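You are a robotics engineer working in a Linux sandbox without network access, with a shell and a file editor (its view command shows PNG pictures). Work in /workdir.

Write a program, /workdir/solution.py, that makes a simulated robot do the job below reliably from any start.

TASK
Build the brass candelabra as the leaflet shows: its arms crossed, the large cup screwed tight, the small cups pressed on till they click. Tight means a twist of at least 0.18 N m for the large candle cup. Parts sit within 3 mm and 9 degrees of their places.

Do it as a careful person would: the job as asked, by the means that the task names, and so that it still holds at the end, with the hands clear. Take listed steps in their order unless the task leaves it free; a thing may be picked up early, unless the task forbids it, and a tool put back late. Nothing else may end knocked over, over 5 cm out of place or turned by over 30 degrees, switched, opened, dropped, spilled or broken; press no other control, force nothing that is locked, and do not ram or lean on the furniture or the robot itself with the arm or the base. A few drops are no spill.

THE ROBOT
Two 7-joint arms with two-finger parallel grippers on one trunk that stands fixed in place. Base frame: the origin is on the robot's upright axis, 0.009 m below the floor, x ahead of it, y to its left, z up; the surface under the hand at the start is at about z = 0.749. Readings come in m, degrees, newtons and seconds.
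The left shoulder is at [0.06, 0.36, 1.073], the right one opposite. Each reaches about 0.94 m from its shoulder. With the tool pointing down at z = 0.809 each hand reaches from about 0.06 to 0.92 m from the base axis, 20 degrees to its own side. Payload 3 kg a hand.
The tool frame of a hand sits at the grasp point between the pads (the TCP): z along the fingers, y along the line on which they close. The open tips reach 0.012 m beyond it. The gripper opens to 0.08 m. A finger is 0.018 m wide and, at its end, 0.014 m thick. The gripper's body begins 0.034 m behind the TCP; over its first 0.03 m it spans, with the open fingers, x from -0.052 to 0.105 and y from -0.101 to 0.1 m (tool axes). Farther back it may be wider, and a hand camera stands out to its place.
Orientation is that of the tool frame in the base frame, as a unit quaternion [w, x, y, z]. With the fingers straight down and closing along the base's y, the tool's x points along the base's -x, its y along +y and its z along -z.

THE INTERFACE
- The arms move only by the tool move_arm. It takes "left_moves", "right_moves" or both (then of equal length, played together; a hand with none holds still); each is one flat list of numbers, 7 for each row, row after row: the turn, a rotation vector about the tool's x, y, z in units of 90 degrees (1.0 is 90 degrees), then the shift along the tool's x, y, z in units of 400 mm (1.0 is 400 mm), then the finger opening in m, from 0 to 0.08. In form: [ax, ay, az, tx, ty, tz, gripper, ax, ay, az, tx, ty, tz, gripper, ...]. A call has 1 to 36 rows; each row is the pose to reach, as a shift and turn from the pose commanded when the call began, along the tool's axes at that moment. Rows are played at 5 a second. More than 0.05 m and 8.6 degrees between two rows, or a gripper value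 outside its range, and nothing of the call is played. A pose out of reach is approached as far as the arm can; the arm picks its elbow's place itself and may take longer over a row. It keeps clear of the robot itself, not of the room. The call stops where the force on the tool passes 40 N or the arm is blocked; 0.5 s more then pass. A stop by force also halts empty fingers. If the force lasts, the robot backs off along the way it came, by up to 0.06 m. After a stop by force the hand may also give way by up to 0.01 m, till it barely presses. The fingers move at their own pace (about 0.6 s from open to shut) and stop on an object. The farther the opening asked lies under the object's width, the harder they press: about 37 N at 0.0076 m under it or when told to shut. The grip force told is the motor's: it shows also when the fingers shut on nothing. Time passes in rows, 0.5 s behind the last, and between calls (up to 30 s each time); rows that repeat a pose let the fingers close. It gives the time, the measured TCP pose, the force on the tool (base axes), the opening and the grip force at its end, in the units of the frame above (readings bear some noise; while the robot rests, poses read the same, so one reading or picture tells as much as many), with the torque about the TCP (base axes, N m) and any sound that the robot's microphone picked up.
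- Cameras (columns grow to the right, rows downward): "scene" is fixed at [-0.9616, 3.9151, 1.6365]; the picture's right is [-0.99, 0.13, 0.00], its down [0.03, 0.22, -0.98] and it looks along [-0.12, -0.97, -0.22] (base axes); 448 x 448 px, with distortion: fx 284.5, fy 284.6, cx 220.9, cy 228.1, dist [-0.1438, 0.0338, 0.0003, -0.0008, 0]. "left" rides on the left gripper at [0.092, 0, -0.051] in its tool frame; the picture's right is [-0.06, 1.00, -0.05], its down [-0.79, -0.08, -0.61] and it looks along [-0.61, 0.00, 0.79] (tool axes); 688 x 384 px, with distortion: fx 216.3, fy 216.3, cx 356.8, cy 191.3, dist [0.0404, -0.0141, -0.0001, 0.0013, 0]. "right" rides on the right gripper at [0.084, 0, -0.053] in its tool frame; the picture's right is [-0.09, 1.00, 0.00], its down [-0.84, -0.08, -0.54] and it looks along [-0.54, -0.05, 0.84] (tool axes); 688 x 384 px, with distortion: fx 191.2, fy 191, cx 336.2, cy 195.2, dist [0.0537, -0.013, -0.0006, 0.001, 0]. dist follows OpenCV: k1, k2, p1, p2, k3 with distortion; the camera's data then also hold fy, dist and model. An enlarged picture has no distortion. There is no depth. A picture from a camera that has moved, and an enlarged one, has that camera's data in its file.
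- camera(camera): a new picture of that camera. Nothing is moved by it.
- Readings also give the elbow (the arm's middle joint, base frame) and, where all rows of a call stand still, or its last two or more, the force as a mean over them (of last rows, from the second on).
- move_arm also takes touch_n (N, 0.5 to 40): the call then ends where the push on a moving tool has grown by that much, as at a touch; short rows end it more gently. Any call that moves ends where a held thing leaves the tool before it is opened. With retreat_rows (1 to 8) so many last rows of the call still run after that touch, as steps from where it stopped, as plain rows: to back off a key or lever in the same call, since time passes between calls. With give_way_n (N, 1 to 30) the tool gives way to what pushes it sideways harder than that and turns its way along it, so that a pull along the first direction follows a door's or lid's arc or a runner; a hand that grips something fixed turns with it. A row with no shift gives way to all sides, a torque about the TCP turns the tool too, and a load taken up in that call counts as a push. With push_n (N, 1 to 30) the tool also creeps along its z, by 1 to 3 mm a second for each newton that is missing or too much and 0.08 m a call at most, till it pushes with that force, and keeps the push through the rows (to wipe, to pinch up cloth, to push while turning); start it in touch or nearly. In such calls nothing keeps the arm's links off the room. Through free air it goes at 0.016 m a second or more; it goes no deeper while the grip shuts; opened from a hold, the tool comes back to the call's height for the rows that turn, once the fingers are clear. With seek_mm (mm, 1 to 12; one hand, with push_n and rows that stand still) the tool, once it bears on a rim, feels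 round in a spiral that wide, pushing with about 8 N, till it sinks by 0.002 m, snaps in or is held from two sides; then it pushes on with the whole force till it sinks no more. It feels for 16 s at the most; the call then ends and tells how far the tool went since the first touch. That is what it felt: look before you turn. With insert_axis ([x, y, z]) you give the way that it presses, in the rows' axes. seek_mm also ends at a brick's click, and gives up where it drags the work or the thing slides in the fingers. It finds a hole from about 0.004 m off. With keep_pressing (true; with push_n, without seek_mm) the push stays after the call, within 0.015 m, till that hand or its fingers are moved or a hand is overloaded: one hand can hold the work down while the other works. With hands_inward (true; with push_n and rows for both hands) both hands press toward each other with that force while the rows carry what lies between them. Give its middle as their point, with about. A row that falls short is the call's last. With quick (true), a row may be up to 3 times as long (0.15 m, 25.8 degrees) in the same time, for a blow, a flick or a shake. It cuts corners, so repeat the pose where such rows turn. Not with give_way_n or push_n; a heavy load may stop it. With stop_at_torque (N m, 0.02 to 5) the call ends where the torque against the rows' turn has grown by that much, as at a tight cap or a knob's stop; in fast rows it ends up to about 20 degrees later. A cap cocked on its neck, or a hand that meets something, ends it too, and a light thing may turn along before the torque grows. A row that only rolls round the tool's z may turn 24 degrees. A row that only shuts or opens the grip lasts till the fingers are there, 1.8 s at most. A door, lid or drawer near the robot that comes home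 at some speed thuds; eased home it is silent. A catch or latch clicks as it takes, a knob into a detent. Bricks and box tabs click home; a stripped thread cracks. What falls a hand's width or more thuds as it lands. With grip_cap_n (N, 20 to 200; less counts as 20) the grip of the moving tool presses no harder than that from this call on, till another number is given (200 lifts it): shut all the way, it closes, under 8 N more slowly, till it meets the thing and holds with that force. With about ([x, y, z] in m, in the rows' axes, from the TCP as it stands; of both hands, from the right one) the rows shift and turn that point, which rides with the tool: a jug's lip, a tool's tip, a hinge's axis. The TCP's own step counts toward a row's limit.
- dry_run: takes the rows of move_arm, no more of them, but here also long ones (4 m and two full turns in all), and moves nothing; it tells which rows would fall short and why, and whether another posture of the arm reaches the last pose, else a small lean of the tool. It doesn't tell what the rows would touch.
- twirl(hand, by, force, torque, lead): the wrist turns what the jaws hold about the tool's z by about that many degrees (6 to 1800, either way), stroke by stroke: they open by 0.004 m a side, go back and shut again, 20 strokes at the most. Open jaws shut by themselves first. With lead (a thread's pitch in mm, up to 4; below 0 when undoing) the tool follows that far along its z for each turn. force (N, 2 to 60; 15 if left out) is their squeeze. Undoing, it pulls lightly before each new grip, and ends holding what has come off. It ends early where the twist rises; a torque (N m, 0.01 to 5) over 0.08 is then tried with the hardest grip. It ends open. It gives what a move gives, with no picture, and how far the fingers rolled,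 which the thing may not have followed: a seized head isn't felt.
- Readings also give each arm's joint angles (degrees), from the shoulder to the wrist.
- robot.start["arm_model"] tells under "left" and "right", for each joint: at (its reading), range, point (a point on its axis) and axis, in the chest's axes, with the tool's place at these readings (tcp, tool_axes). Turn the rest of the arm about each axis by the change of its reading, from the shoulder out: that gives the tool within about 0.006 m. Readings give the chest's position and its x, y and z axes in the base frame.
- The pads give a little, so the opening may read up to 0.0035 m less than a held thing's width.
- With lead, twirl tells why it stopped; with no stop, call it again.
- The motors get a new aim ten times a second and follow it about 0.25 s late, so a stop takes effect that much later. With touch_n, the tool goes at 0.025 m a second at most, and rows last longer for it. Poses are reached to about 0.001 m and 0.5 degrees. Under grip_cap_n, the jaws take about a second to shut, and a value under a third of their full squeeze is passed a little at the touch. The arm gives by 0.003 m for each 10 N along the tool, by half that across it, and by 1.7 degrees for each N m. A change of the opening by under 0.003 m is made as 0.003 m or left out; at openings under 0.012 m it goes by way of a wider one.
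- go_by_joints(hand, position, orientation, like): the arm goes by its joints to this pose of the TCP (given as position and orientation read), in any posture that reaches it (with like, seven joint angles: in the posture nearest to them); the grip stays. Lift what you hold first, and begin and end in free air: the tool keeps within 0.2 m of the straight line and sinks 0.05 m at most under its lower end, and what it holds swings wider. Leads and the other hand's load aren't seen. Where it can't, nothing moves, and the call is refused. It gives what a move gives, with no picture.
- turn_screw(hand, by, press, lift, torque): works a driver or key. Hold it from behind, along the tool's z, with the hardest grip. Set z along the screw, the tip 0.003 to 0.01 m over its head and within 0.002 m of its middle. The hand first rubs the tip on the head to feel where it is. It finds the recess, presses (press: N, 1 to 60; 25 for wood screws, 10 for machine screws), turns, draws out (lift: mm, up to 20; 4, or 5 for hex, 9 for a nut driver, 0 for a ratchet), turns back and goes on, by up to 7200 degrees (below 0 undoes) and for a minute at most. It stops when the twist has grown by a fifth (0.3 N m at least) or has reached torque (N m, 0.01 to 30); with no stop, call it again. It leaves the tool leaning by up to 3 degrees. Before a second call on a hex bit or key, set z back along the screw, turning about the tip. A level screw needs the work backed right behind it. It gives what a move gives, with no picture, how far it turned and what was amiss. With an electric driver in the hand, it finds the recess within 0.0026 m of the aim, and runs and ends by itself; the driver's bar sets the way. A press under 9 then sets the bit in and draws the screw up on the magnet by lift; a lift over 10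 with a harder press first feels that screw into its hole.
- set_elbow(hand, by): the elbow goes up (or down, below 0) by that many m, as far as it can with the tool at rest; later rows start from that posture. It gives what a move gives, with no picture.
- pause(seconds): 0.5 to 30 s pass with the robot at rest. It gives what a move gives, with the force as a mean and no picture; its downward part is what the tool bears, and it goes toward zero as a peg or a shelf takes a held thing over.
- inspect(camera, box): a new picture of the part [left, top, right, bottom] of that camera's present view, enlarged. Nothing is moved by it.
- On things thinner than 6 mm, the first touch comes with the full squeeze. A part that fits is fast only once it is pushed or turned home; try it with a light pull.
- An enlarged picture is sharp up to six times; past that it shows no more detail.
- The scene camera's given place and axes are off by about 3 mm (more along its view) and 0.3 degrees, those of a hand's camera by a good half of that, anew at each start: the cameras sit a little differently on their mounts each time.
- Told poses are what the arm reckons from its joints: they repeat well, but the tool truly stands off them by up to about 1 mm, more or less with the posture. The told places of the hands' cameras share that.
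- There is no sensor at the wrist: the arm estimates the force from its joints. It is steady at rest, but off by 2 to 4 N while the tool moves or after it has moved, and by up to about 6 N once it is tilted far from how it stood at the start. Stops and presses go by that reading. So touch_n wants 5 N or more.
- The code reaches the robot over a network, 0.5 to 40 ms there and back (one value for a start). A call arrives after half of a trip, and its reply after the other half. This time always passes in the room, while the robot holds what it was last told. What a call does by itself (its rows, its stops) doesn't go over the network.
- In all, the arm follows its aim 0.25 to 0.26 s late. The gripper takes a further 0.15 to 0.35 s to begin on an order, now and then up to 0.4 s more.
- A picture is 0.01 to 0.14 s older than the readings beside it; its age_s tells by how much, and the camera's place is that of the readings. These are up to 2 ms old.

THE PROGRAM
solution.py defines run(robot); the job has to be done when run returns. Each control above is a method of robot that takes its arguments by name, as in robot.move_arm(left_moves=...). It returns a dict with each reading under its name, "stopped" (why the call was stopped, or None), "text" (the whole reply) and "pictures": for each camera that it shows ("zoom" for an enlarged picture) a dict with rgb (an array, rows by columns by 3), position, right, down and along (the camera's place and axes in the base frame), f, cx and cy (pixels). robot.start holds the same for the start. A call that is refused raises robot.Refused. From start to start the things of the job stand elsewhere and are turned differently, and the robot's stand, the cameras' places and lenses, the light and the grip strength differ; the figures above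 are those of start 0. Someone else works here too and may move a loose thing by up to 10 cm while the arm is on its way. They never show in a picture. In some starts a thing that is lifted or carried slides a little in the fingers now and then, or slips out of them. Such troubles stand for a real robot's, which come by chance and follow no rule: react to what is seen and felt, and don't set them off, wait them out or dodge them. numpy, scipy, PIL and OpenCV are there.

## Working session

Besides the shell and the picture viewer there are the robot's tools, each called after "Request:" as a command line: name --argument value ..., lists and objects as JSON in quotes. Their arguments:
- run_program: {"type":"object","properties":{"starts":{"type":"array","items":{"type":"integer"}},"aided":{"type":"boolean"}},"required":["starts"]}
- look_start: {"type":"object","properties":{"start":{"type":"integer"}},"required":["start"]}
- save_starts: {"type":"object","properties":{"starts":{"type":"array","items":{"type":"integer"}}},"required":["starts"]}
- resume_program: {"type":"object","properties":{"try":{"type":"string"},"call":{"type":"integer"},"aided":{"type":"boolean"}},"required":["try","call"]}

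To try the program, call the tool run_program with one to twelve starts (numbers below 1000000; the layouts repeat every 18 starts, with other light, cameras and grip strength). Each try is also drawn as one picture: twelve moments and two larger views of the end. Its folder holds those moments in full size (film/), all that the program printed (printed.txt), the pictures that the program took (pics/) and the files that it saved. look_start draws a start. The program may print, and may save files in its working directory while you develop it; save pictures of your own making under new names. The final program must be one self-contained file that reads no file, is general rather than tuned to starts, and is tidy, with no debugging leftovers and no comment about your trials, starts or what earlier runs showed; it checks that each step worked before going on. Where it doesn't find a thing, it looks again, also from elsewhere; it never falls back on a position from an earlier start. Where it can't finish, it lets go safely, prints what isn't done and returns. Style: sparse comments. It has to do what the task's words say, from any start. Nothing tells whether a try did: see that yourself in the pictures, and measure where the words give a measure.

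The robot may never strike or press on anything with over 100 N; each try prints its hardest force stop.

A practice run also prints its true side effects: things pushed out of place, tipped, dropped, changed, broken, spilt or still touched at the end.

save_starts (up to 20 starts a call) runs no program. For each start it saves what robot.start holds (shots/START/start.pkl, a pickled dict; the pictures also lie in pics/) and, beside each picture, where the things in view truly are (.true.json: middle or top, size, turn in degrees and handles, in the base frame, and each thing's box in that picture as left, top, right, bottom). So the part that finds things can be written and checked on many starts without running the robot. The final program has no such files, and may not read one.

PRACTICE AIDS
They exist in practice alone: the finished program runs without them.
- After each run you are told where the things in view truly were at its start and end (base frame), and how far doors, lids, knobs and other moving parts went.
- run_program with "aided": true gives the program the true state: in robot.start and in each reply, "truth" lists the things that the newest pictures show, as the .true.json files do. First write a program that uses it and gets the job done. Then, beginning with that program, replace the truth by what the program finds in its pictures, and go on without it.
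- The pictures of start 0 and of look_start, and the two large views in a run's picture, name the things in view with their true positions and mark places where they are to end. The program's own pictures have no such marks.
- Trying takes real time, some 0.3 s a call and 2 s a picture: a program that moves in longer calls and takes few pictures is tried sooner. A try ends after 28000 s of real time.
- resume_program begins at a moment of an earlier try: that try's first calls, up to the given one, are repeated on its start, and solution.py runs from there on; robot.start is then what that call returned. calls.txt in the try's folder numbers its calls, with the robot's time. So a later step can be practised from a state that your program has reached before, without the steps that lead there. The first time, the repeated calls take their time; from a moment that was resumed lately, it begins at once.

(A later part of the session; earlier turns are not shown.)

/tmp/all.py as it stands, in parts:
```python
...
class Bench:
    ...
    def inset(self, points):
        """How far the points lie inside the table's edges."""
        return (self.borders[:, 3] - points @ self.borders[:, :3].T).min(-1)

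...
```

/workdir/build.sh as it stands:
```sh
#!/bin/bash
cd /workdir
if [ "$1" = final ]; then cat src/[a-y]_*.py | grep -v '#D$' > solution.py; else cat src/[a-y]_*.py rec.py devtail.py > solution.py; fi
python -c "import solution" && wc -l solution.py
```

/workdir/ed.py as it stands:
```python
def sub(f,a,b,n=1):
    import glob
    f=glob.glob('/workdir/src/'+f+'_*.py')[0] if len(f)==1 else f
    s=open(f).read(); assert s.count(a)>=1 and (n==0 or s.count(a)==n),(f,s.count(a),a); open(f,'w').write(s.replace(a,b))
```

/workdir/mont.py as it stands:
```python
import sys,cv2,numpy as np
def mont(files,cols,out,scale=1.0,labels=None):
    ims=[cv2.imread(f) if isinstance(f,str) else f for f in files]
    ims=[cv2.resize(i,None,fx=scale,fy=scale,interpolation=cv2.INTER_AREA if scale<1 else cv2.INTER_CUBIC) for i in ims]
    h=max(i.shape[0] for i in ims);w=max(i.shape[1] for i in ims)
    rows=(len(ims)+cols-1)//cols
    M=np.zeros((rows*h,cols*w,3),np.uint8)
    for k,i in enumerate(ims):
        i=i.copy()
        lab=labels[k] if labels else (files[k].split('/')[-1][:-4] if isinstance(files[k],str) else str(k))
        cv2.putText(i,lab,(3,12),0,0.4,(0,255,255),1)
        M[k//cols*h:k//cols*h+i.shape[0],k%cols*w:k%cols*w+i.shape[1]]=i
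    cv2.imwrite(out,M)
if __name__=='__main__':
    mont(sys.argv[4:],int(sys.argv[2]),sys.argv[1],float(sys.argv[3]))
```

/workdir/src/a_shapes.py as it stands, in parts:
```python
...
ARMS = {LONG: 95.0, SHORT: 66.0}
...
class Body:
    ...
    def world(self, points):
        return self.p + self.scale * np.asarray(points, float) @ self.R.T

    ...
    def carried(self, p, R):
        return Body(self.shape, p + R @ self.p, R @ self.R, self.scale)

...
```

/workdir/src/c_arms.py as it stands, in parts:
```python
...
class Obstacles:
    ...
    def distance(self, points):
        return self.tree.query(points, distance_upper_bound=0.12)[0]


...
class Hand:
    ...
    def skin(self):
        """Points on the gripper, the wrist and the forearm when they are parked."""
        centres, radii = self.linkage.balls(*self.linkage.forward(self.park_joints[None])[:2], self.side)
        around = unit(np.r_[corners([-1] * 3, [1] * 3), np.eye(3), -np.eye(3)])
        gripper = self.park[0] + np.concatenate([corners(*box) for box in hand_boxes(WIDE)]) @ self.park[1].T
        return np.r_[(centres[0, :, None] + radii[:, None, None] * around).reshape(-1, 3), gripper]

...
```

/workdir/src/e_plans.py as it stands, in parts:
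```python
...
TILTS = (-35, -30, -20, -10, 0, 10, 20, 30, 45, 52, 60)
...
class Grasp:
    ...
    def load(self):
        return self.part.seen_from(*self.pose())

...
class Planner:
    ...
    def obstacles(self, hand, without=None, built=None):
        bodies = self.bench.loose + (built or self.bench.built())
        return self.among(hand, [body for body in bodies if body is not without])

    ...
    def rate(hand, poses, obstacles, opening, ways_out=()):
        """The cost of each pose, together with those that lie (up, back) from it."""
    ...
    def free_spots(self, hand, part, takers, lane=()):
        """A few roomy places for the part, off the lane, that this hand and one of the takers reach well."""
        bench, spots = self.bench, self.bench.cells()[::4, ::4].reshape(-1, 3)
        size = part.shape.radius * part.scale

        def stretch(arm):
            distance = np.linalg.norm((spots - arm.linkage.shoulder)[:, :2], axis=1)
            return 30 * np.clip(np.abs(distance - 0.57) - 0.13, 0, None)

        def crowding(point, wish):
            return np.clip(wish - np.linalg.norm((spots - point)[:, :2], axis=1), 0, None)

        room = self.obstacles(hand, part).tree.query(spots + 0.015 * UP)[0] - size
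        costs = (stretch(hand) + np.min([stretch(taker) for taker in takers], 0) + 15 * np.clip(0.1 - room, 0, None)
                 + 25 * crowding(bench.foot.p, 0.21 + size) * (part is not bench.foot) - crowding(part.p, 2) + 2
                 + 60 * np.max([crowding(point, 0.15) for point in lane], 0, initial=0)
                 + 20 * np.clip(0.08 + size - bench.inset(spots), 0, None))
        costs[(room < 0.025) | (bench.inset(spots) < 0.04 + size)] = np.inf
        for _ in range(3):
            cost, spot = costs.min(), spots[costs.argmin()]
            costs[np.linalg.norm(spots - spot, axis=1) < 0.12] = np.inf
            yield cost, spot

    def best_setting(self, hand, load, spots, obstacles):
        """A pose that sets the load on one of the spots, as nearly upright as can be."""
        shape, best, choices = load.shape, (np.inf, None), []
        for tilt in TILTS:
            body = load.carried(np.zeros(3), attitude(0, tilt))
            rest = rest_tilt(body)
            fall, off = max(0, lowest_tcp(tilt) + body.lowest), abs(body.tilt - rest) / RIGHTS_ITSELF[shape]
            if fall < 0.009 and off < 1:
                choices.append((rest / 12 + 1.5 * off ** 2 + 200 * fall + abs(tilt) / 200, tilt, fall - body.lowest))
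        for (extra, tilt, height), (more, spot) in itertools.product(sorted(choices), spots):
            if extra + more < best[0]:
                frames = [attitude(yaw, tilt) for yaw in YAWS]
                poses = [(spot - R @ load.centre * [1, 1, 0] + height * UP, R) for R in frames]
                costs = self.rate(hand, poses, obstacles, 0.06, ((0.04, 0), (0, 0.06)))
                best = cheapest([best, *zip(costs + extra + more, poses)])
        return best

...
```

```bash
cd /workdir && cat src/g_work.py; cat sab1.py; cat rec.py devtail.py
```

```text
# ---------------------------------------------------------------- handling parts

# Sideways offsets (m) at which a hole is tried; the error is largest along the camera's view.
TRIALS = 0.0007 * np.array(sorted(itertools.product(range(-4, 5), range(-2, 3), [0]),
                                  key=lambda offset: np.hypot(offset[0], 1.7 * offset[1]))[:25])
TIGHT, PITCH = 0.3, 1.25


def study_load(hand):
    """Measures how the load sits in the fingers."""
    tool, load, best = (hand.p, hand.R), hand.load, None
    shot = hand.zoom(load.carried(*tool).world(load.shape.hull[np.abs(load.shape.hull[:, 0]) < 60]), 0.01)
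    for pivot, slide in itertools.product((0, 12, -12, 25, -25), (0, 0.006, 0.012)):
        guess = load.moved(-slide * UP @ tool[1], (0, pivot, 0), pivot=PAD * UP).carried(*tool)
        found = locate([shot], guess, (2, 0.7, 2), (1, 4, load.shape in ARMS), 5, tool[0], tool[1])
        best = found if best is None or found.score > best.score + 0.03 else best
        if best.score > 0.58:
            break
    new = best.seen_from(*tool)  #D
    dbg('   load', (new.centre - load.centre) * 1e3, turn_vector(new.R @ load.R.T), best.score, slide, pivot)  #D
    if best.score > 0.35:
        hand.load = best.seen_from(*tool)


def lower(hand, heights, touch=6):
    """Takes the hand straight down through these heights (m, the first is its own), till it touches something."""
    for first in range(1, len(heights), 36):
        drops = np.outer(heights[first:first + 36] - heights[first - 1], UP)
        if hand.play(np.c_[np.zeros_like(drops), drops @ hand.R / 0.4], touch_n=touch)["stopped"]:
            return


def thread_on(hand, seat):
    """Lowers the load over its rod or peg, feeling round where it catches."""
    load, top, scale, keyed = hand.load, post_under(seat)[1], seat.scale, seat.shape in ARMS
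    held = load.carried(hand.p, hand.R)
    if held.tilt > 14:
        raise Trouble(f"the {seat.shape.name} has turned in the fingers")
    spin = keyed * wrap(heading(seat.R[:, 0]) - heading(held.R[:, 0]), 180)
    R = turn_z(spin) @ turn(np.degrees(np.cross(held.R[:, 2], UP))) @ hand.R
    if seat.shape in (LARGE, SMALL):
        goal, enough, catches = top - 9, top - 4, [top, top - 9]
    else:
        goal = max(release_height(seat, load), 1)
        catches = [top, top - TIP + SHOULDER, 0]
        enough = max(goal + 2.5, catches[1] - 7)
    across, start = np.array([np.cross(R[:, 1], UP), R[:, 1], UP]), top + 3
    for count, offset in enumerate(TRIALS @ across):
        frame = turn_z(keyed * (0, 2.5, -2.5)[count % 3]) @ R
        base, heights = seat.p + offset - frame @ load.p, [start]
        hand.settle(base + start * scale * UP, frame)
        while heights[-1] > goal:
            careful = any(-3 < heights[-1] - catch < 6 for catch in catches)
            heights.append(max(goal, heights[-1] - (1.5 if careful else 5)))
        lower(hand, scale * np.array(heights), 9)
        height = (hand.p - base)[2] / scale
        dbg('   thread', count, 'height', height, 'top', top, 'goal', goal, (hand.p - base)[:2] * 1e3, hand.reading("contact_force"))  #D
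        if height < enough:
            return
        start = min(top, height) + 3
        hand.move(hand.p + (start - height) * scale * UP)
    hand.move(hand.p + (top + 20 - start) * scale * UP, step=0.005)
    raise Trouble(f"the {seat.shape.name} does not go on")


def press_home(hand):
    """Presses a small cup down, harder and harder, till it clicks."""
    down = unit(-UP @ hand.R * [0.5, 0.5, 1]).tolist()
    for force in (14, 19, 23, 27, 30, 30):
        if not hand.link.clicked:
            hand.play(np.zeros((5, 6)), push_n=force, insert_axis=down)
            dbg('   press', force, hand.p, hand.reading("contact_force"))  #D


def screw_tight(hand, seat, R):
    """Turns the large cup, which stands on its thread, till the twist is felt."""
    shot = hand.zoom(seat.world(LARGE.hull), 0.012)
    found = best_fit(locate([shot], seat.moved(rise * UP), (1, 1, 2), (2, 2, 0), 5) for rise in (0, 0.005))
    dbg('cup', (found.p - seat.p) * 1e3, found.tilt, found.score)  #D
    if found.score < GOOD_FIT:
        raise Upset("the large cup is not where it was")
    hand.reach_in(found.on_axis(32), R, 0.05)
    hand.settle(found.on_axis(32), R)
    for _ in range(4):
        stopped = hand.act("twirl", hand=hand.name, by=900, torque=TIGHT, lead=PITCH)["stopped"]
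        dbg('twirl', (hand.p - seat.on_axis(32)) * 1e3, stopped)  #D
        if stopped:
            break
    if "torque asked" not in str(stopped):
        raise Trouble("the large cup did not come tight")


# ---------------------------------------------------------------- building

PATIENCE = 14


class Builder:
    def __init__(self, robot):
        self.link, self.bench = Link(robot), Bench()
        self.hands = [Hand(name, self.link) for name in HANDS]
        self.planner = Planner(self.bench, self.hands)
        self.scout = Scout(self.bench, self.hands, self.planner)
        self.travel, self.seats = self.scout.travel, []
        self.foot_known, self.clearings_left, self.fast = False, 0, True

    def missing(self):
        return [*STACK, *[SMALL] * 4][len(self.bench.fitted):]

    def pick(self, grasp):
        bench, hand, shape = self.bench, grasp.hand, grasp.part.shape
        dbg('pick', shape.name, hand.name, grasp.part.centre, round(grasp.part.tilt), 'yaw', grasp.yaw, 'tilt', grasp.tilt)  #D
        hand.set_grip(grasp.opening)
        self.travel(hand, *grasp.pose(HOVER))
        self.scout.look(hand)
        held = grasp.load.world(shape.skin)
        near = min(0.02 - held[np.abs(held[:, 0]) < 0.02, 2].min(), 0.05)
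        for back, reach in ((near, 9), (0.0, 4)):
            if grasp.part not in bench.loose:
                raise Trouble(f"the {shape.name} is no longer where it was")
            bench.loose.remove(grasp.part)
            shot = hand.zoom(grasp.part.world(shape.hull), 0.001 * reach + 0.003)
            old = grasp.part  #D
            grasp.part = best_fit(locate_loose([shot], grasp.part, share * reach, 1.2) for share in (0.5, 1))
            dbg('   fit', (grasp.part.p - old.p) * 1e3, grasp.part.score, (grasp.part.lowest - bench.z) * 1e3)  #D
            if grasp.part.score < GOOD_FIT:
                raise Trouble(f"the {shape.name} is not as it seemed")
            bench.loose.append(grasp.part)
            hand.reach_in(*grasp.pose(back), HOVER - back)
        hand.set_grip(0)
        bench.loose.remove(grasp.part)
        dbg('   grip', hand.opening, grasp.width, (hand.p - grasp.pose()[0]) * 1e3)  #D
        if not -0.008 < hand.opening - grasp.width < 0.003:
            hand.set_grip(grasp.opening)
            raise Trouble(f"the fingers missed the {shape.name}")
        load = grasp.part.seen_from(hand.p, hand.R)
        hand.load, hand.way_out = load.moved((0, -load.world(grasp.point)[1], 0)), 0.0
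        hand.move(hand.p + LIFT * UP, step=0.008)

    def set_down(self, hand, spots):
        """Sets the load on the best of the spots, upright if it can."""
        bench, shape = self.bench, hand.load.shape
        for _ in range(3):
            option = self.planner.best_setting(hand, hand.load, spots, self.planner.obstacles(hand))
            p, R = chosen(option, f"set the {shape.name} down")
            if norm(p + 0.04 * UP - hand.p) < 0.015 and np.trace(R.T @ hand.R) > 2.99:
                break
            self.travel(hand, p + 0.04 * UP, R)
            study_load(hand)
        rest = bench.z - hand.load.carried(np.zeros(3), R).lowest
        floor = max(rest - 0.003, bench.z + lowest_tcp(round(np.degrees(np.arcsin(R[2, 0])))) - 0.001)
        lower(hand, np.r_[np.linspace(hand.p[2], floor + 0.008, 9), floor + np.linspace(0.007, 0, 8)])
        dbg('   set', round(np.degrees(np.arcsin(R[2, 0]))), (hand.p[2] - rest) * 1e3, hand.load.carried(hand.p, hand.R).tilt, hand.reading("contact_force"))  #D
        body = hand.load.carried(hand.p, hand.R)
        tilt = rest_tilt(body)
        bench.loose.append(bench.resting(shape, body.centre if tilt else body.p, heading(body.R[:, 0]), tilt))
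        hand.let_go()

    def move_foot(self, lane):
        bench, self.foot_known = self.bench, False
        hand, R, spot = chosen(self.planner.foot_move(lane), "move the foot")
        hold, shift = bench.foot.on_axis(ROD_HOLD), spot - bench.foot.p
        dbg('MOVE FOOT', hand.name, spot)  #D
        hand.set_grip(0.03)
        self.travel(hand, hold + 0.05 * UP, R)
        hand.reach_in(hold, R, 0.05)
        hand.set_grip(0)
        for p in (hold + 0.07 * UP, hold + 0.07 * UP + shift):
            if hand.opening < 0.003 or hand.move(p, step=0.01)["stopped"]:
                break
        else:
            lower(hand, np.r_[np.linspace(0.07, 0.006, 15), np.linspace(0.005, -0.001, 7)])
        bench.foot = bench.foot.moved((hand.p - hold) * [1, 1, 0])
        hand.let_go()

    def shift(self, parts, seat):
        """Moves one of the parts to an open place, upright if it can; or else the thing that is in its way."""
        option = self.planner.indirect(parts, self.planner.takers(seat))
        if not np.isfinite(option[0]):
            blocker, lane = self.planner.in_the_way(parts[0])
            if blocker is self.bench.foot:
                self.move_foot(lane)
                return
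            option = self.planner.indirect([blocker], self.hands, lane)
        grasp, spots = chosen(option, f"get at the {seat.shape.name}")
        dbg('shift', option[0])  #D
        self.pick(grasp)
        self.set_down(grasp.hand, spots)

    def make_room(self):
        """Moves a part that is hard to get at, or will be once the candelabra has grown; tells if there was one."""
        bench = self.bench
        self.scout.survey(self.missing())
        seats = list(map(bench.on_foot, self.seats))
        for count, seat in enumerate(seats):
            for part in bench.all_of(seat.shape) if count <= len(STACK) else ():
                later = self.planner.hardship(part, [bench.foot, *seats[:count]])
                if later > 1.5 and not later < self.planner.hardship(part) + 0.5:
                    self.shift([part], seat)
                    return True
        return False

    def sight(self, hand, seat, R):
        """The seat, as the loaded hand sees it from two places close by."""
        (post, _), shots = post_under(seat), []
        places = chosen(self.planner.sightings(hand, post, R), f"see the {post.shape.name} past its load")
        self.travel(hand, places[0], R)
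        for p in places:
            hand.settle(p, R, 0.005)
            shots.append(hand.zoom(post.world(post.shape.hull), 0.012))
        study_load(hand)
        shots = [shot.behind(hand.load.carried(*shot.tool)) for shot in shots]
        axis = self.bench.foot.p
        guesses = [post.moved(spin=spin * UP, pivot=axis) for spin in ((0, -6, 6) if seat.shape is SMALL else [0])]
        found = best_fit(locate(shots, guess, (reach / 3, reach / 3, 1), reach=reach)
                         for guess in guesses for reach in (3, 8))
        dbg('   sight', (found.p - post.p) * 1e3, found.score)  #D
        if found.score < GOOD_FIT or min(norm(found.p - guess.p) for guess in guesses) > 0.008:
            raise Upset(f"the {post.shape.name} is not where it was")
        return seat.moved(found.p - post.p)

    def check_seated(self, hand, seat, within=0.003, sides=(0, 70, -70)):
        """The part as it is seen on its seat, if need be from other sides."""
        for yaw in (None, *sides):
            if yaw is not None:
                self.scout.view(hand, seat.centre, 0.13, heading(seat.p - hand.linkage.shoulder) + yaw, -12)
            shot = hand.zoom(seat.world(seat.shape.hull), 0.008)
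            if seat.shape not in (LARGE, SMALL):
                top = STACK[seat.shape] + (HUB if seat.shape in ARMS else seat.shape.height)
                shot = shot.behind(self.bench.foot.with_shape(rod_shape(top)))
            found = locate([shot], seat, (0.6, 0.6, 2.5), (1, 1, 2.5 * (seat.shape in ARMS)), 6)
            dbg('   seen', (found.centre - seat.centre) * 1e3, turn_vector(found.R @ seat.R.T), found.score)  #D
            if found.score > GOOD_FIT and norm(found.centre - seat.centre) < within:
                return found
        raise Trouble(f"the {seat.shape.name} does not sit in its place")

    def mount(self):
        """One step toward having the next part in its place."""
        bench, place = self.bench, self.seats[len(self.bench.fitted)]
        seat = bench.on_foot(place)
        self.scout.survey(self.missing())
        parts = bench.all_of(seat.shape)
        if not parts:
            raise Trouble(f"no {seat.shape.name} is to be found")
        cost, plan = self.planner.direct(parts, seat)
        dbg('MOUNT', seat.shape.name, cost)  #D
        if not np.isfinite(cost):
            self.shift(parts, seat)
            return
        grasp, R = plan
        self.pick(grasp)
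        hand, seat, self.link.clicked = grasp.hand, self.sight(grasp.hand, seat, R), False
        # A part that slips away now may well land in its place.
        with contextlib.suppress(Slip):
            thread_on(hand, seat)
            if seat.shape is SMALL:
                press_home(hand)
            hand.let_go()
        hand.withdraw()
        bench.fitted.append(place)
        try:
            found = self.check_seated(hand, seat.moved(0.004 * UP * (seat.shape is LARGE)), 0.005)
        except Trouble:
            bench.fitted.pop()
            raise
        bench.fitted[-1] = place.moved((found.p - bench.on_foot(place).p) * [1, 1, 0] @ bench.foot.R)
        self.fast = seat.shape is not LARGE and (seat.shape is not SMALL or self.link.clicked)

    def press_again(self, seat):
        """Takes a new hold of a small cup that has not clicked, and presses it."""
        hand, tilt, R = chosen(cheapest(self.planner.mountings(seat)), "press the small cup")
        grasp = Grasp(hand, seat, heading(R[:, 1]) - 90 - heading(seat.R[:, 0]), tilt)
        hand.set_grip(grasp.opening)
        self.travel(hand, *grasp.pose(0.05))
        grasp.part = seat.moved(self.check_seated(hand, seat, 0.006, sides=()).centre - seat.centre)
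        hand.reach_in(*grasp.pose(), 0.05)
        hand.set_grip(0)
        press_home(hand)
        if not self.link.clicked:
            hand.move(hand.p - 0.002 * UP, step=0.0005)
        hand.let_go()
        if not self.link.clicked:
            raise Trouble("a small cup does not click")

    def tighten(self, seat):
        hand, R = chosen(self.planner.turning(seat), "turn the large cup")
        hand.set_grip(0.05)
        self.travel(hand, seat.on_axis(70), R)
        screw_tight(hand, seat, R)
        hand.withdraw()
        try:
            self.check_seated(hand, seat)
        except Trouble:
            self.travel(hand, seat.on_axis(70), R)
            hand.reach_in(seat.on_axis(35), R, 0.05)
            hand.act("twirl", hand=hand.name, by=-180, force=60, lead=-PITCH)
            hand.set_grip(0.05)
            raise

    def free_hands(self):
        for hand in self.hands:
            hand.withdraw()
            if hand.load is not None:
                part = hand.load.carried(hand.p, hand.R)
                self.set_down(hand, list(self.planner.free_spots(hand, part, [hand])))

    def step(self):
        self.free_hands()
        if not self.foot_known:
            self.scout.get_bearings()
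            self.foot_known = True
            if LONG in self.missing():
                self.seats, self.clearings_left = self.planner.seats(), 8
        elif self.clearings_left:
            self.clearings_left -= 1
            self.clearings_left *= self.make_room()
        elif not self.fast:
            cup = self.bench.built()[-1]
            (self.tighten if cup.shape is LARGE else self.press_again)(cup)
            self.fast = True
        else:
            self.mount()

    def build(self):
        for hand in self.hands:
            hand.move(np.r_[hand.p[:2], max(hand.p[2], self.bench.z + 0.39)], step=0.04)
            hand.swing(*hand.park, hand.park_joints)
        steps, reason = collections.Counter(), "it took too many steps"
        while self.missing() or not self.fast:
            stage = len(self.bench.fitted), self.fast, self.clearings_left > 0
            steps[stage] += 1
            if steps[stage] > PATIENCE:
                raise Trouble(reason)
            try:
                self.step()
            except Trouble as trouble:
                reason = str(trouble)
                dbg('TROUBLE', reason)  #D
                self.foot_known &= not isinstance(trouble, Upset)
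                for hand in self.hands:
                    hand.failures.append(hand.aim)

    def finish(self):
        """Leaves both hands empty and clear of the work."""
        with contextlib.suppress(Trouble):
            self.free_hands()
        for hand in self.hands:
            with contextlib.suppress(Trouble):
                if hand.load is not None:
                    lower(hand, np.arange(hand.p[2], self.bench.z, -0.003))
                    hand.let_go()
                hand.travel(*hand.park, self.planner.obstacles(hand))


def run(robot):
    builder = Builder(robot)
    try:
        builder.build()
    except Trouble as trouble:
        left = [] if builder.fast else [f"fasten the {builder.bench.fitted[-1].shape.name}"]
        left += [f"fit the {shape.name}" for shape in builder.missing()]
        print(f"Stopped, as {trouble}. Not done: {', '.join(left)}.")
    finally:
        builder.finish()

# dev only: lay parts over before the build
_step=Builder.step; _todo=[TALL,BALL,SPOOL,SHORT,LONG,PAN]
def _sab(self):
    if self.foot_known and _todo:
        self.free_hands(); self.scout.survey(self.missing()); shape=_todo.pop(0); part=self.bench.all_of(shape)[0]; dbg('SABOTAGE',shape.name)
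        opts=[]
        for hand in self.hands:
            for t in ((-30,) if shape not in ARMS else (0,10,-10,20,-20)):
                for fam in grasp_families(hand,part,t): opts.append(self.planner.best_grasp(fam))
        g=chosen(cheapest(opts),'sab'); hand=g.hand; spots=list(self.planner.free_spots(hand,part,[hand])); self.pick(g)
        ob=self.planner.obstacles(hand)
        poses=[(s+(0.13 if shape in ARMS else 0.09 if shape is PAN else 0.05)*UP,turn_z(y)@(turn_x(60)@DOWN if shape in ARMS else attitude(0,85 if shape is PAN else 60))) for _,s in spots for y in YAWS]
        self.travel(hand,*chosen(cheapest(zip(self.planner.rate(hand,poses,ob,0.08),poses)),'sab'))
        hand.load=None; hand.set_grip(0.08); hand.way_out=0.06; hand.withdraw(); return
    _step(self)
Builder.step=_sab; PATIENCE=22

import pickle as _pk, time as _tm
class _Rec:
    def __init__(s,r):
        s.tag=None; s.r=r; s.start=r.start; s.Refused=r.Refused; s.log=[('start',{},s.strip(r.start))]; s.tag=None
    def strip(s,d):
        d=dict(d); d['pictures']={k:{a:b for a,b in v.items() if a!='rgb'} for k,v in d.get('pictures',{}).items()}; d['tag']=getattr(s,'tag',None); return d
    def __getattr__(s,n):
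        def f(**kw):
            try: r=getattr(s.r,n)(**kw)
            except s.Refused as e: s.log.append((n,kw,{'refused':str(e)})); raise
            s.log.append((n,kw,s.strip(r))); return r
        return f
    def save(s): _pk.dump(s.log,open('log.pkl','wb'))
KIND={'foot':FOOT,'tall':TALL,'ball':BALL,'long':LONG,'spool':SPOOL,'short c':SHORT,'pan':PAN,'large':LARGE,'small':SMALL}
def body_of(t,S):
    ks=[k for k in KIND if k in t['name']]
    if not ks: return None
    sh=KIND[ks[0]]; R=turn_z(t['yaw'])@turn_x(t['tilt'])
    return Body(sh,np.array(t['centre'])-R[:,2]*sh.height/2*S,R,S)

import traceback as _tb
np.set_printoptions(precision=4,suppress=True,linewidth=200)
_ROB=[None]; _OUT=[]
def _f(a):
    if isinstance(a,(float,np.floating)): return '%.4g'%a
    if isinstance(a,np.ndarray): return '['+' '.join('%.4f'%v if np.abs(a).max()<1.5 and np.abs(a).max()>0.7 and len(a)==3 and a[2]>0.7 else '%.2f'%v for v in a)+']'
    return str(a)
def dbg(*a):
    t=[l[2]['time'] for l in _ROB[0].log[-20:] if 'time' in l[2]]
    _OUT.append('%d %.0f '%(len(_ROB[0].log)-1,t[-1] if t else 0)+' '.join(map(_f,a)))
_run=run
def run(robot):
    robot=_ROB[0]=_Rec(robot); t=_tm.process_time()
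    try: _run(robot)
    except Exception: _OUT.append(_tb.format_exc()); print('CRASH',_OUT[-1][-300:])
    finally:
        for i,(n,kw,r) in enumerate(robot.log):
            odd=[l[:110] for l in r.get('text','').split('\n') if any(w in l for w in('heard','leant','slid','slip','left the'))]+([r['refused']] if 'refused' in r else [])
            if odd: _OUT.append(f'{i} {n} {odd}')
        open('dbg.txt','w').write('\n'.join(_OUT)+'\ncpu %.0f\n'%(_tm.process_time()-t)); robot.save()
        print([l for l in _OUT if 'TROUBLE' in l or 'NO SNAP' in l][:8])
```

```bash
cd /workdir && cat runs/016_start8/dbg.txt | cut -c1-170 | tail -n +8 | head -120
```

```text
69 82   calib 6 [0.10 0.10 0.00 0.20 0.10 0.20] [-0.00 -0.10 0.50 -0.00 0.00 -0.00]
69 82   yaws [37.57 40.21 41.24 43.65 35.75 35.07] [0.71, 0.67, 0.64, 0.61, 0.65, 0.64]
69 82   calib 12 [0.20 0.10 0.10 0.10 0.10 0.30 0.20 0.10 0.30 0.20 0.10 0.10] [-0.10 -0.20 0.40 -0.10 -0.00 -0.10 0.00 0.00 0.00 0.00 0.00 0.00]
69 82   yaws [37.68 39.60 41.26 38.14 35.49 35.17] [0.71, 0.64, 0.63, 0.62, 0.66, 0.62]
69 82   calib 12 [0.20 0.10 0.20 0.10 0.10 0.30 0.20 0.10 0.30 0.30 0.00 0.20] [-0.10 -0.20 0.40 -0.10 -0.00 -0.10 -0.00 -0.00 0.00 -0.00 -0.00 0.00]
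69 82 foot left [0.5216 0.0025 0.7335] 37.75 0.9611 [0.39 0.71 1.63 -0.08 0.01 0.07]
74 98   see [0.6076 0.4015 0.7476] [('short arm', 0, 0.74), ('stem ball', 86, 0.37)]
75 98   see [0.5947 -0.2978 0.7476] [('long arm', 0, 0.65), ('stem ball', 91, 0.26)]
76 98   see [0.6672 0.0559 0.7476] [('drip pan', 0, 0.67), ('drip pan', 180, 0.26)]
77 98   see [0.7144 0.2087 0.7476] [('large cup', 87, 0.49), ('small cup', 90, 0.35)]
78 98   see [0.4149 0.2299 0.7476] [('tall stem piece', 0, 0.63), ('tall stem piece', 180, 0.26)]
79 98   see [0.4565 -0.2318 0.7476] [('stem ball', 0, 0.65), ('stem ball', 90, 0.28)]
80 98   see [0.4657 -0.1306 0.7476] [('stem spool', 0, 0.67), ('stem ball', 90, 0.43)]
81 98   see [0.3927 -0.0940 0.7476] [('small cup', 0, 0.72), ('stem ball', 95, 0.31)]
82 98   see [0.5207 0.2109 0.7476] [('small cup', 0, 0.61), ('small cup', 180, 0.31)]
83 98   see [0.3127 -0.2014 0.7476] [('small cup', 0, 0.64), ('stem ball', 86, 0.35)]
84 98   see [0.4505 0.1032 0.7476] [('small cup', 0, 0.68), ('stem spool', 0, 0.3)]
84 98 SABOTAGE tall stem piece
84 98 pick tall stem piece left [0.4202 0.2247 0.7615] 0 yaw 225 tilt -30
90 111    fit [-0.33 -0.37 0.08] 0.7484 0.07946
93 115    fit [-0.09 -0.09 -0.13] 0.7097 -0.04759
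95 118    grip 0.0249 0.02506 [0.33 -0.84 -0.18]
105 134   see [0.5075 0.4737 0.7476] [('tall stem piece', 96, 0.46), ('small cup', 80, 0.25)]
106 134   see [0.6593 0.0360 0.7476] []
106 134 SABOTAGE stem ball
106 134 pick stem ball right [0.4566 -0.2331 0.7442] 0 yaw 210 tilt -30
114 147    fit [0.38 -0.77 -0.28] 0.8238 -0.2842
117 151    fit [0.01 -0.00 0.19] 0.8059 -0.09887
119 155    grip 0.0344 0.0347 [0.35 0.11 -0.61]
129 170   see [0.5124 -0.2959 0.7476] [('stem ball', 91, 0.59), ('small cup', 91, 0.31)]
129 170 SABOTAGE stem spool
129 170 pick stem spool left [0.4661 -0.1311 0.7461] 0 yaw 165 tilt -30
138 185    fit [-0.16 -0.50 0.18] 0.8077 0.1835
141 190    fit [0.02 -0.01 0.07] 0.7482 0.2555
143 193    grip 0.0236 0.02506 [0.05 -0.25 -0.31]
154 209   see [0.7283 0.3559 0.7476] [('stem spool', 90, 0.6), ('small cup', 83, 0.39)]
155 209   see [0.5668 0.3365 0.7476] []
156 209   see [0.6639 0.0341 0.7476] []
156 209 SABOTAGE short arm
156 209 pick short arm left [0.6066 0.3972 0.7500] 0 yaw 180 tilt 0
162 218    fit [-0.73 -0.41 -0.07] 0.7246 -0.06813
165 222    fit [0.09 -0.05 0.10] 0.7542 0.02925
167 225    grip 0.0239 0.02313 [0.25 0.31 0.02]
177 241   see [0.4368 0.3505 0.7476] [('short arm', 0, 0.71), ('stem ball', 82, 0.32)]
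177 241 SABOTAGE long arm
177 241 pick long arm right [0.5949 -0.2954 0.7500] 0 yaw 0 tilt 0
185 255    fit [-0.01 -0.92 -0.07] 0.6742 -0.06736
188 260    fit [-0.10 -0.15 0.17] 0.7051 0.1017
190 263    grip 0.0239 0.02313 [-0.0924 0.5404 0.7465]
191 264 TROUBLE no arm can sab
191 264 TROUBLE no arm can set the long arm down
191 264 TROUBLE no arm can set the long arm down
191 264 TROUBLE no arm can set the long arm down
191 264 TROUBLE no arm can set the long arm down
191 264 TROUBLE no arm can set the long arm down
191 264 TROUBLE no arm can set the long arm down
191 264 TROUBLE no arm can set the long arm down
191 264 TROUBLE no arm can set the long arm down
191 264 TROUBLE no arm can set the long arm down
191 264 TROUBLE no arm can set the long arm down
191 264 TROUBLE no arm can set the long arm down
191 264 TROUBLE no arm can set the long arm down
191 264 TROUBLE no arm can set the long arm down
191 264 TROUBLE no arm can set the long arm down
191 264 TROUBLE no arm can set the long arm down
191 264 TROUBLE no arm can set the long arm down
191 264 TROUBLE no arm can set the long arm down
cpu 27
```

```bash
cd /workdir && cat runs/016_start11/dbg.txt | cut -c1-170 | tail -n +22 | head -220; cat dv.py stats.py
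```

```text
84 99   see [0.6244 -0.3073 0.7499] [('small cup', 0, 0.81), ('stem ball', 87, 0.42)]
85 99   see [0.5817 0.0765 0.7499] [('small cup', 0, 0.83), ('stem spool', 0, 0.32)]
86 99   see [0.7517 -0.0145 0.7499] [('small cup', 0, 0.71), ('stem ball', 89, 0.34)]
86 99 SABOTAGE tall stem piece
86 99 pick tall stem piece left [0.6436 0.1013 0.7655] 0 yaw 210 tilt -30
91 110    fit [0.62 -0.13 -0.61] 0.7726 -0.6104
94 115    fit [0.13 0.15 -0.11] 0.7605 -0.72
96 118    grip 0.0259 0.02651 [0.08 -0.16 0.12]
106 133   see [0.7259 0.3872 0.7499] [('tall stem piece', 96, 0.63), ('stem spool', 87, 0.26)]
106 133 SABOTAGE stem ball
106 133 pick stem ball right [0.4304 -0.2077 0.7472] 0 yaw 90 tilt -30
114 145    fit [1.17 -1.28 -0.25] 0.815 -0.251
117 149    fit [-0.09 0.20 0.34] 0.7731 0.08448
119 153    grip 0.0357 0.0367 [-0.51 0.09 -0.20]
130 168   see [0.4550 -0.5745 0.7499] [('stem ball', 90, 0.61), ('small cup', 0, 0.27)]
130 168 SABOTAGE stem spool
130 168 pick stem spool right [0.4886 0.2412 0.7492] 0 yaw 0 tilt -30
136 176    fit [1.30 -0.07 0.18] 0.8966 0.1773
139 180    fit [-0.15 0.12 0.11] 0.8586 0.292
141 183    grip 0.0246 0.02651 [0.41 -0.01 -0.22]
142 184       route 3 0.02 [0.02 0.02] 112
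153 201   see [0.5944 -0.4399 0.7499] [('stem spool', 89, 0.71), ('small cup', 72, 0.32)]
153 201 SABOTAGE short arm
153 201 pick short arm left [0.5558 -0.2598 0.7533] 0 yaw 180 tilt -10
162 215    fit [0.73 -0.81 -0.86] 0.7434 -0.8588
165 219    fit [0.15 0.15 0.13] 0.7492 -0.732
167 222    grip 0.0254 0.02447 [0.68 0.30 -1.17]
168 224       route 4 0.02 [0.02 0.05] 142
181 243   see [0.7736 0.2883 0.7499] [('short arm', 74, 0.72), ('small cup', 0, 0.28)]
181 243 SABOTAGE long arm
181 243 pick long arm left [0.6102 0.2565 0.7533] 0 yaw 180 tilt 20
187 250    fit [1.55 0.41 -0.87] 0.7652 -0.8691
190 254    fit [-0.31 -0.08 -0.19] 0.6664 -1.064
192 258    grip 0.0254 0.02447 [0.88 0.23 -0.41]
205 276   see [0.9432 -0.0147 0.7499] [('long arm', 74, 0.61), ('small cup', 82, 0.27)]
205 276 SABOTAGE drip pan
205 276 pick drip pan right [0.4507 0.0866 0.7421] 0 yaw 225 tilt -30
214 290    fit [1.87 -0.28 -0.08] 0.844 -0.08191
217 294    fit [-0.09 0.26 0.55] 0.846 0.4728
219 297    grip 0.0499 0.05302 [-0.12 0.20 -0.29]
220 299       route 4 0.02 [0.02 0.02] 215
231 317   see [0.5307 -0.2437 0.7499] [('drip pan', 180, 0.72), ('drip pan', 0, 0.36)]
231 317 TROUBLE no arm can get at the long arm
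231 317 TROUBLE no arm can get at the long arm
231 317 TROUBLE no arm can get at the long arm
231 317 TROUBLE no arm can get at the long arm
231 317 TROUBLE no arm can get at the long arm
231 317 TROUBLE no arm can get at the long arm
231 317 TROUBLE no arm can get at the long arm
231 317 TROUBLE no arm can get at the long arm
231 317 MOUNT tall stem piece inf
231 317 shift 0.777
231 317 pick tall stem piece left [0.7255 0.3860 0.7523] 96 yaw 90 tilt -35
239 357    fit [1.62 1.08 -2.09] 0.7787 -1.726
242 361    fit [0.03 0.27 -0.48] 0.7773 -2.118
244 365    grip 0.036 0.0367 [-0.56 -0.06 0.21]
249 374    load [1.58 0.03 4.29] [1.44 -19.64 -0.32] 0.7415 0 -25
254 380    load [-0.23 0.49 0.29] [2.51 -0.48 0.00] 0.7703 0 0
255 383    set -20 -2.157 101.4 [0.00 0.30 -0.10]
257 386 MOUNT tall stem piece inf
257 386 shift 0.905
257 386 pick tall stem piece left [0.7408 0.4113 0.7523] 98 yaw 90 tilt -35
262 392    fit [0.22 -0.18 -3.29] 0.782 -2.078
265 396    fit [-0.10 0.03 -0.50] 0.7703 -2.426
267 400    grip 0.036 0.0367 [0.25 -0.24 0.02]
273 409    load [-0.17 -0.07 -0.01] [0.78 -1.66 0.00] 0.8948 0 0
274 412    set 60 -0.7974 2.443 [-2.90 -0.80 3.10]
276 416 MOUNT tall stem piece 0.2687
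276 416 pick tall stem piece left [0.6212 0.4103 0.7655] 0 yaw 0 tilt 45
283 422    fit [-0.33 0.45 -0.24] 0.8213 -0.2446
286 427    fit [0.15 0.07 -0.11] 0.8651 -0.3518
288 430    grip 0.0251 0.02651 [0.71 0.09 0.13]
297 440    load [-0.14 -0.29 -0.10] [0.74 0.14 0.00] 0.8179 0 0
297 440    sight [-0.42 0.38 -0.97] 0.6465
302 451    thread 0 height 47.92 top 174 goal 48 [-0.50 0.26] [1.40 1.70 -1.20]
306 455    seen [0.4948 -0.3733 0.9623] [-0.05 0.05 0.00] 0.7293
306 455 MOUNT stem ball inf
306 455 shift 0.2454
306 455 pick stem ball right [0.4554 -0.5694 0.7533] 90 yaw 270 tilt 60
317 472    fit [-1.45 -1.64 -1.06] 0.708 -1.102
320 476    fit [0.31 -0.13 0.54] 0.6892 -0.5596
322 479    grip 0.0363 0.0367 [-0.28 -0.24 0.14]
327 489    load [-0.04 -0.23 0.32] [-0.02 -0.31 0.00] 0.7828 0 0
328 493    set -30 0.08311 0.4513 [0.00 1.00 1.50]
330 496 MOUNT stem ball 0.1723
330 496 pick stem ball right [0.4599 -0.5694 0.7472] 0 yaw 90 tilt 45
335 503    fit [-0.33 -0.21 0.09] 0.7724 0.09292
338 507    fit [-0.07 0.12 0.11] 0.7377 0.2045
340 511    grip 0.0363 0.0367 [0.44 -0.17 0.42]
350 521    load [0.03 -0.29 -0.16] [0.04 0.03 -0.00] 0.7997 0 0
350 521    sight [1.08 -0.16 0.48] 0.6804
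355 531    thread 0 height 28.41 top 114 goal 28 [-0.25 0.30] [0.20 0.70 -1.00]
359 535    seen [-0.52 0.17 -0.55] [-0.11 -0.01 -0.00] 0.7856
359 535 MOUNT long arm inf
359 535 TROUBLE no arm can get at the long arm
359 535 MOUNT long arm inf
359 535 TROUBLE no arm can get at the long arm
359 535 MOUNT long arm inf
359 535 TROUBLE no arm can get at the long arm
359 535 MOUNT long arm inf
359 535 TROUBLE no arm can get at the long arm
359 535 MOUNT long arm inf
359 535 TROUBLE no arm can get at the long arm
359 535 MOUNT long arm inf
359 535 TROUBLE no arm can get at the long arm
359 535 MOUNT long arm inf
359 535 TROUBLE no arm can get at the long arm
359 535 MOUNT long arm inf
359 535 TROUBLE no arm can get at the long arm
359 535 MOUNT long arm inf
359 535 TROUBLE no arm can get at the long arm
359 535 MOUNT long arm inf
359 535 TROUBLE no arm can get at the long arm
359 535 MOUNT long arm inf
359 535 TROUBLE no arm can get at the long arm
359 535 MOUNT long arm inf
359 535 TROUBLE no arm can get at the long arm
359 535 MOUNT long arm inf
359 535 TROUBLE no arm can get at the long arm
359 535 MOUNT long arm inf
359 535 TROUBLE no arm can get at the long arm
359 535 MOUNT long arm inf
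359 535 TROUBLE no arm can get at the long arm
359 535 MOUNT long arm inf
359 535 TROUBLE no arm can get at the long arm
359 535 MOUNT long arm inf
359 535 TROUBLE no arm can get at the long arm
359 535 MOUNT long arm inf
359 535 TROUBLE no arm can get at the long arm
359 535 MOUNT long arm inf
359 535 TROUBLE no arm can get at the long arm
359 535 MOUNT long arm inf
359 535 TROUBLE no arm can get at the long arm
359 535 MOUNT long arm inf
359 535 TROUBLE no arm can get at the long arm
359 535 MOUNT long arm inf
359 535 TROUBLE no arm can get at the long arm
cpu 114
import glob,pickle,time,sys
_src=''.join(open(f).read() for f in sorted(glob.glob('/workdir/src/[a-y]_*.py')))
open('/tmp/all.py','w').write(_src)
exec(compile(_src,'/tmp/all.py','exec'))
from mont import mont
np.set_printoptions(precision=4,suppress=True,linewidth=170)
def cam_of(p):
    R=np.array([p['right'],p['down'],p['along']]).T; u,_,v=np.linalg.svd(R)
    return Camera(np.array(p['position']),u@v,(p['f'],p.get('fy',p['f'])),(p['cx'],p['cy']),p['rgb'].shape[1::-1],np.array(p['dist'],float) if 'dist' in p else None)
def overlay(shot,bodies,cam=None,n=300,half=None,P=None):
    cam=cam or shot.camera
    b=bodies[0]; half=half or 1.25*b.scale*np.hypot(b.shape.radius,b.shape.height/2)
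    v=cam.facing(b.centre if P is None else P,half,2*half/n)
    im=np.clip(255*(sample(shot.image,cam.project(v.p+v.rays(v.grid())))/255)**0.75,0,255).astype(np.uint8)[...,::-1].copy()
    for b in bodies:
        pts,_=b.shape.edges(b.local(cam.p),half*50)
        for u,w in np.round(v.project(b.world(pts))).astype(int):
            if 0<=u<im.shape[1] and 0<=w<im.shape[0]: im[w,u]=(255,0,255)
    return im[::-1,::-1][:n,:n].copy()
import json
def pic_of(f):
    p=json.load(open(f[:-4]+'.json')); p['rgb']=cv2.imread(f)[...,::-1].copy(); return p
KIND={'foot':FOOT,'tall':TALL,'ball':BALL,'long':LONG,'spool':SPOOL,'short c':SHORT,'pan':PAN,'large':LARGE,'small':SMALL}
def truth_of(k):
    T={}
    for f in glob.glob(f'/workdir/shots/{k}/pics/*.true.json'):
        j=json.load(open(f))
        for t in (j if isinstance(j,list) else j.get('things',j.get('truth'))): T[t['name'],tuple(t['centre'])]=t
    return list(T.values())
def body_of(t,S):
    ks=[k for k in KIND if k in t['name']]
    if not ks: return None
    sh=KIND[ks[0]]; R=turn_z(t['yaw'])@turn_x(t['tilt'])
    return Body(sh,np.array(t['centre'])-R[:,2]*sh.height/2*S,R,S)
def hands_of(k):
    class R_: start=pickle.load(open(f'/workdir/shots/{k}/start.pkl','rb'))
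    link=Link(R_); return [Hand(h,link) for h in HANDS]
def read_log(d):
    log=pickle.load(open(d+'/log.pkl','rb')); files=[f for f in sorted(glob.glob(d+'/pics/*.png'),key=lambda f:int(f.split('/')[-1].split('_')[0])) if '/000_' not in f]; i=0
    for n,kw,r in log:
        for c,p in r.get('pictures',{}).items():
            if n=='start': p['file']=f'{d}/pics/000_{c}.png'
            else: p['file']=files[i] if i<len(files) else None; i+=1
    return log
def shots_of(d):
    st={}
    for n,kw,r in read_log(d):
        st.update(r)
        if n in('camera','inspect') and 'pictures' in r:
            p=list(r['pictures'].values())[0]; p['rgb']=cv2.imread(p['file'])[...,::-1]; h=kw['camera']
            yield h,r,Shot(p['rgb'],camera_of(p),(np.array(st[h+'_position']),Rotation.from_quat(np.roll(st[h+'_orientation'],-1)).as_matrix()),st[h+'_opening'])
def _f(a):
    if isinstance(a,(float,np.floating)): return '%.4g'%a
    if isinstance(a,np.ndarray): return str(a.round(3))
    return str(a)
def dbg(*a): print(*map(_f,a))
class Stop(BaseException): pass
class Replay:
    class Refused(Exception): pass
    def __init__(s,d,upto=10**9):
        s.log=read_log(d); s.i=0; s.upto=upto; s.start=s.fill(s.log[0][2])
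    def fill(s,r):
        for p in r.get('pictures',{}).values(): p['rgb']=cv2.imread(p['file'])[...,::-1].copy()
        return r
    def __getattr__(s,n):
        def f(**kw):
            s.i+=1
            if s.i>s.upto or s.i>=len(s.log): raise Stop
            m,_,r=s.log[s.i]
            if m!=n: print('DIVERGED at',s.i,m,n); raise Stop
            if 'refused' in r: raise s.Refused(r['refused'])
            return s.fill(r) if n in('camera','inspect') else r
        return f
def replay(d,upto,quiet=True):
    global dbg
    old=dbg; r=Replay(d,upto); B=Builder(r)
    dbg=(lambda *a:None) if quiet is True else (lambda *a: old(r.i,*a) if r.i>=quiet else None)
    try: B.build()
    except Stop: pass
    except Trouble as t: print('Trouble',t)
    dbg=old; return B
def plan_view(bench,extra=(),n=1000):
    im=np.zeros((int(1.2*n*.8),int(1.6*n*.8),3),np.uint8)
    def put(P,c):
        for x,y,z in P:
            u,v=int((0.8-y)*n*.8),int((1.2-x)*n*.8)
            if 0<=u<im.shape[1] and 0<=v<im.shape[0]: cv2.circle(im,(u,v),1,c if c else (int(min(255,(z-bench.z)*900)),120,255),-1)
    put(bench.cells()[bench.mat],(0,60,0)); C=bench.cells().reshape(-1,3); put(C[np.abs(bench.inset(C))<0.003],(255,255,255))
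    put(bench.leaflet[np.argsort(bench.leaflet[:,2])],None)
    for b in bench.loose+bench.built(): put(b.world(b.shape.skin),(0,255,255))
    for P in extra: put(P,(255,0,255))
    return im
import sys,re,pickle,glob,numpy as np
num=lambda s:[float(x) for x in re.findall(r'-?\d+\.?\d*(?:e-?\d+)?',s)]
for d in sorted([g for a in sys.argv[1:] for g in glob.glob(f'runs/{a}*')],key=lambda d:num(d)):
    L=open(d+'/dbg.txt').read().split('\n'); log=pickle.load(open(d+'/log.pkl','rb'))
    def rows(w): return [num(l.split(w,1)[1]) for l in L if re.match(r'\d+ \d+ +'+w,l)]
    T={t['name']:t for l in log[:60] for t in l[2].get('truth',[])}
    out=[d[5:]]
    f=rows('foot ')
    if 'candelabra foot' in T and len(f)>1:
        t=T['candelabra foot']; s=(t['foot_top_z'][1]-t['foot_top_z'][0])/.206
        out.append('dz %+.1f %+.1f ds %+.1f %+.1f yaw %+.1f %+.1f s %.2f'%(*[(r[2]-t['foot_top_z'][0])*1e3 for r in f[:2]],*[(r[4]/s-1)*100 for r in f[:2]],*[(r[3]-t['yaw']+45)%90-45 for r in f[:2]],s))
    elif len(f)>1: out.append('R-L dz %+.1f ds %+.1f yaw %+.1f'%((f[0][2]-f[1][2])*1e3,(f[0][4]/f[1][4]-1)*100,(f[0][3]-f[1][3]+45)%90-45))
    m=lambda v:'%.2f'%min(v) if v else '-'
    out.append('min fit %s load %s sight %s seen %s'%(m([r[3] for r in rows('fit ') if r[3]>.42]),m([r[6] for r in rows('load ')]),m([r[3] for r in rows('sight ')]),m([r[6] for r in rows('seen ')])))
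    th=[int(r[0]) for r in rows('thread ')]; out.append('thr '+''.join('%x'%min(a,15) for a,b in zip(th,th[1:]+[0]) if b==0))
    pr=[int(r[0]) for r in rows('press ')]; out.append('press '+','.join(str(a) for a,b in zip(pr,pr[1:]+[0]) if b<a))
    out.append('slid '+str([(int(l.split()[0]),round(np.linalg.norm(r[:3])),round(r[4])) for l in L if ' load ' in l for r in [num(l.split('load')[1])] if len(r)>5 and (np.linalg.norm(r[:3])>3 or abs(r[4])>5)]))
    out.append(str([l[:60] for l in L if re.match(r'\d+ [a-z_]+ \[',l) and 'snap' not in l]))
    print(' | '.join(out))
```

```bash
cd /workdir && cat ed.py && python - <<'E'
from ed import sub
sub('e','''        costs[(room < 0.025) | (bench.inset(spots) < 0.04 + size)] = np.inf
''','''        slack = (part.shape in ARMS) * (size - 0.04)
        costs[(room + slack < 0.025) | (bench.inset(spots) + slack < 0.04 + size)] = np.inf
''')
sub('e','''        shape, best, choices = load.shape, (np.inf, None), []
        for tilt in TILTS:''','''        def crowding(pose):
            points = load.carried(*pose).world(shape.skin[::3])
            room = min(obstacles.distance(points).min(), self.bench.inset(points).min() - 0.015)
            return 25 * max(0, 0.06 - room) if room > 0.012 else np.inf

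        shape, best, choices = load.shape, (np.inf, None), []
        for tilt in TILTS:''')
sub('e','''                costs = self.rate(hand, poses, obstacles, 0.06, ((0.04, 0), (0, 0.06)))
''','''                costs = self.rate(hand, poses, obstacles, 0.06, ((0.04, 0), (0, 0.06))) + list(map(crowding, poses))
''')
E
./build.sh
```

```text
def sub(f,a,b,n=1):
    import glob
    f=glob.glob('/workdir/src/'+f+'_*.py')[0] if len(f)==1 else f
    s=open(f).read(); assert s.count(a)>=1 and (n==0 or s.count(a)==n),(f,s.count(a),a); open(f,'w').write(s.replace(a,b))
1898 solution.py
```

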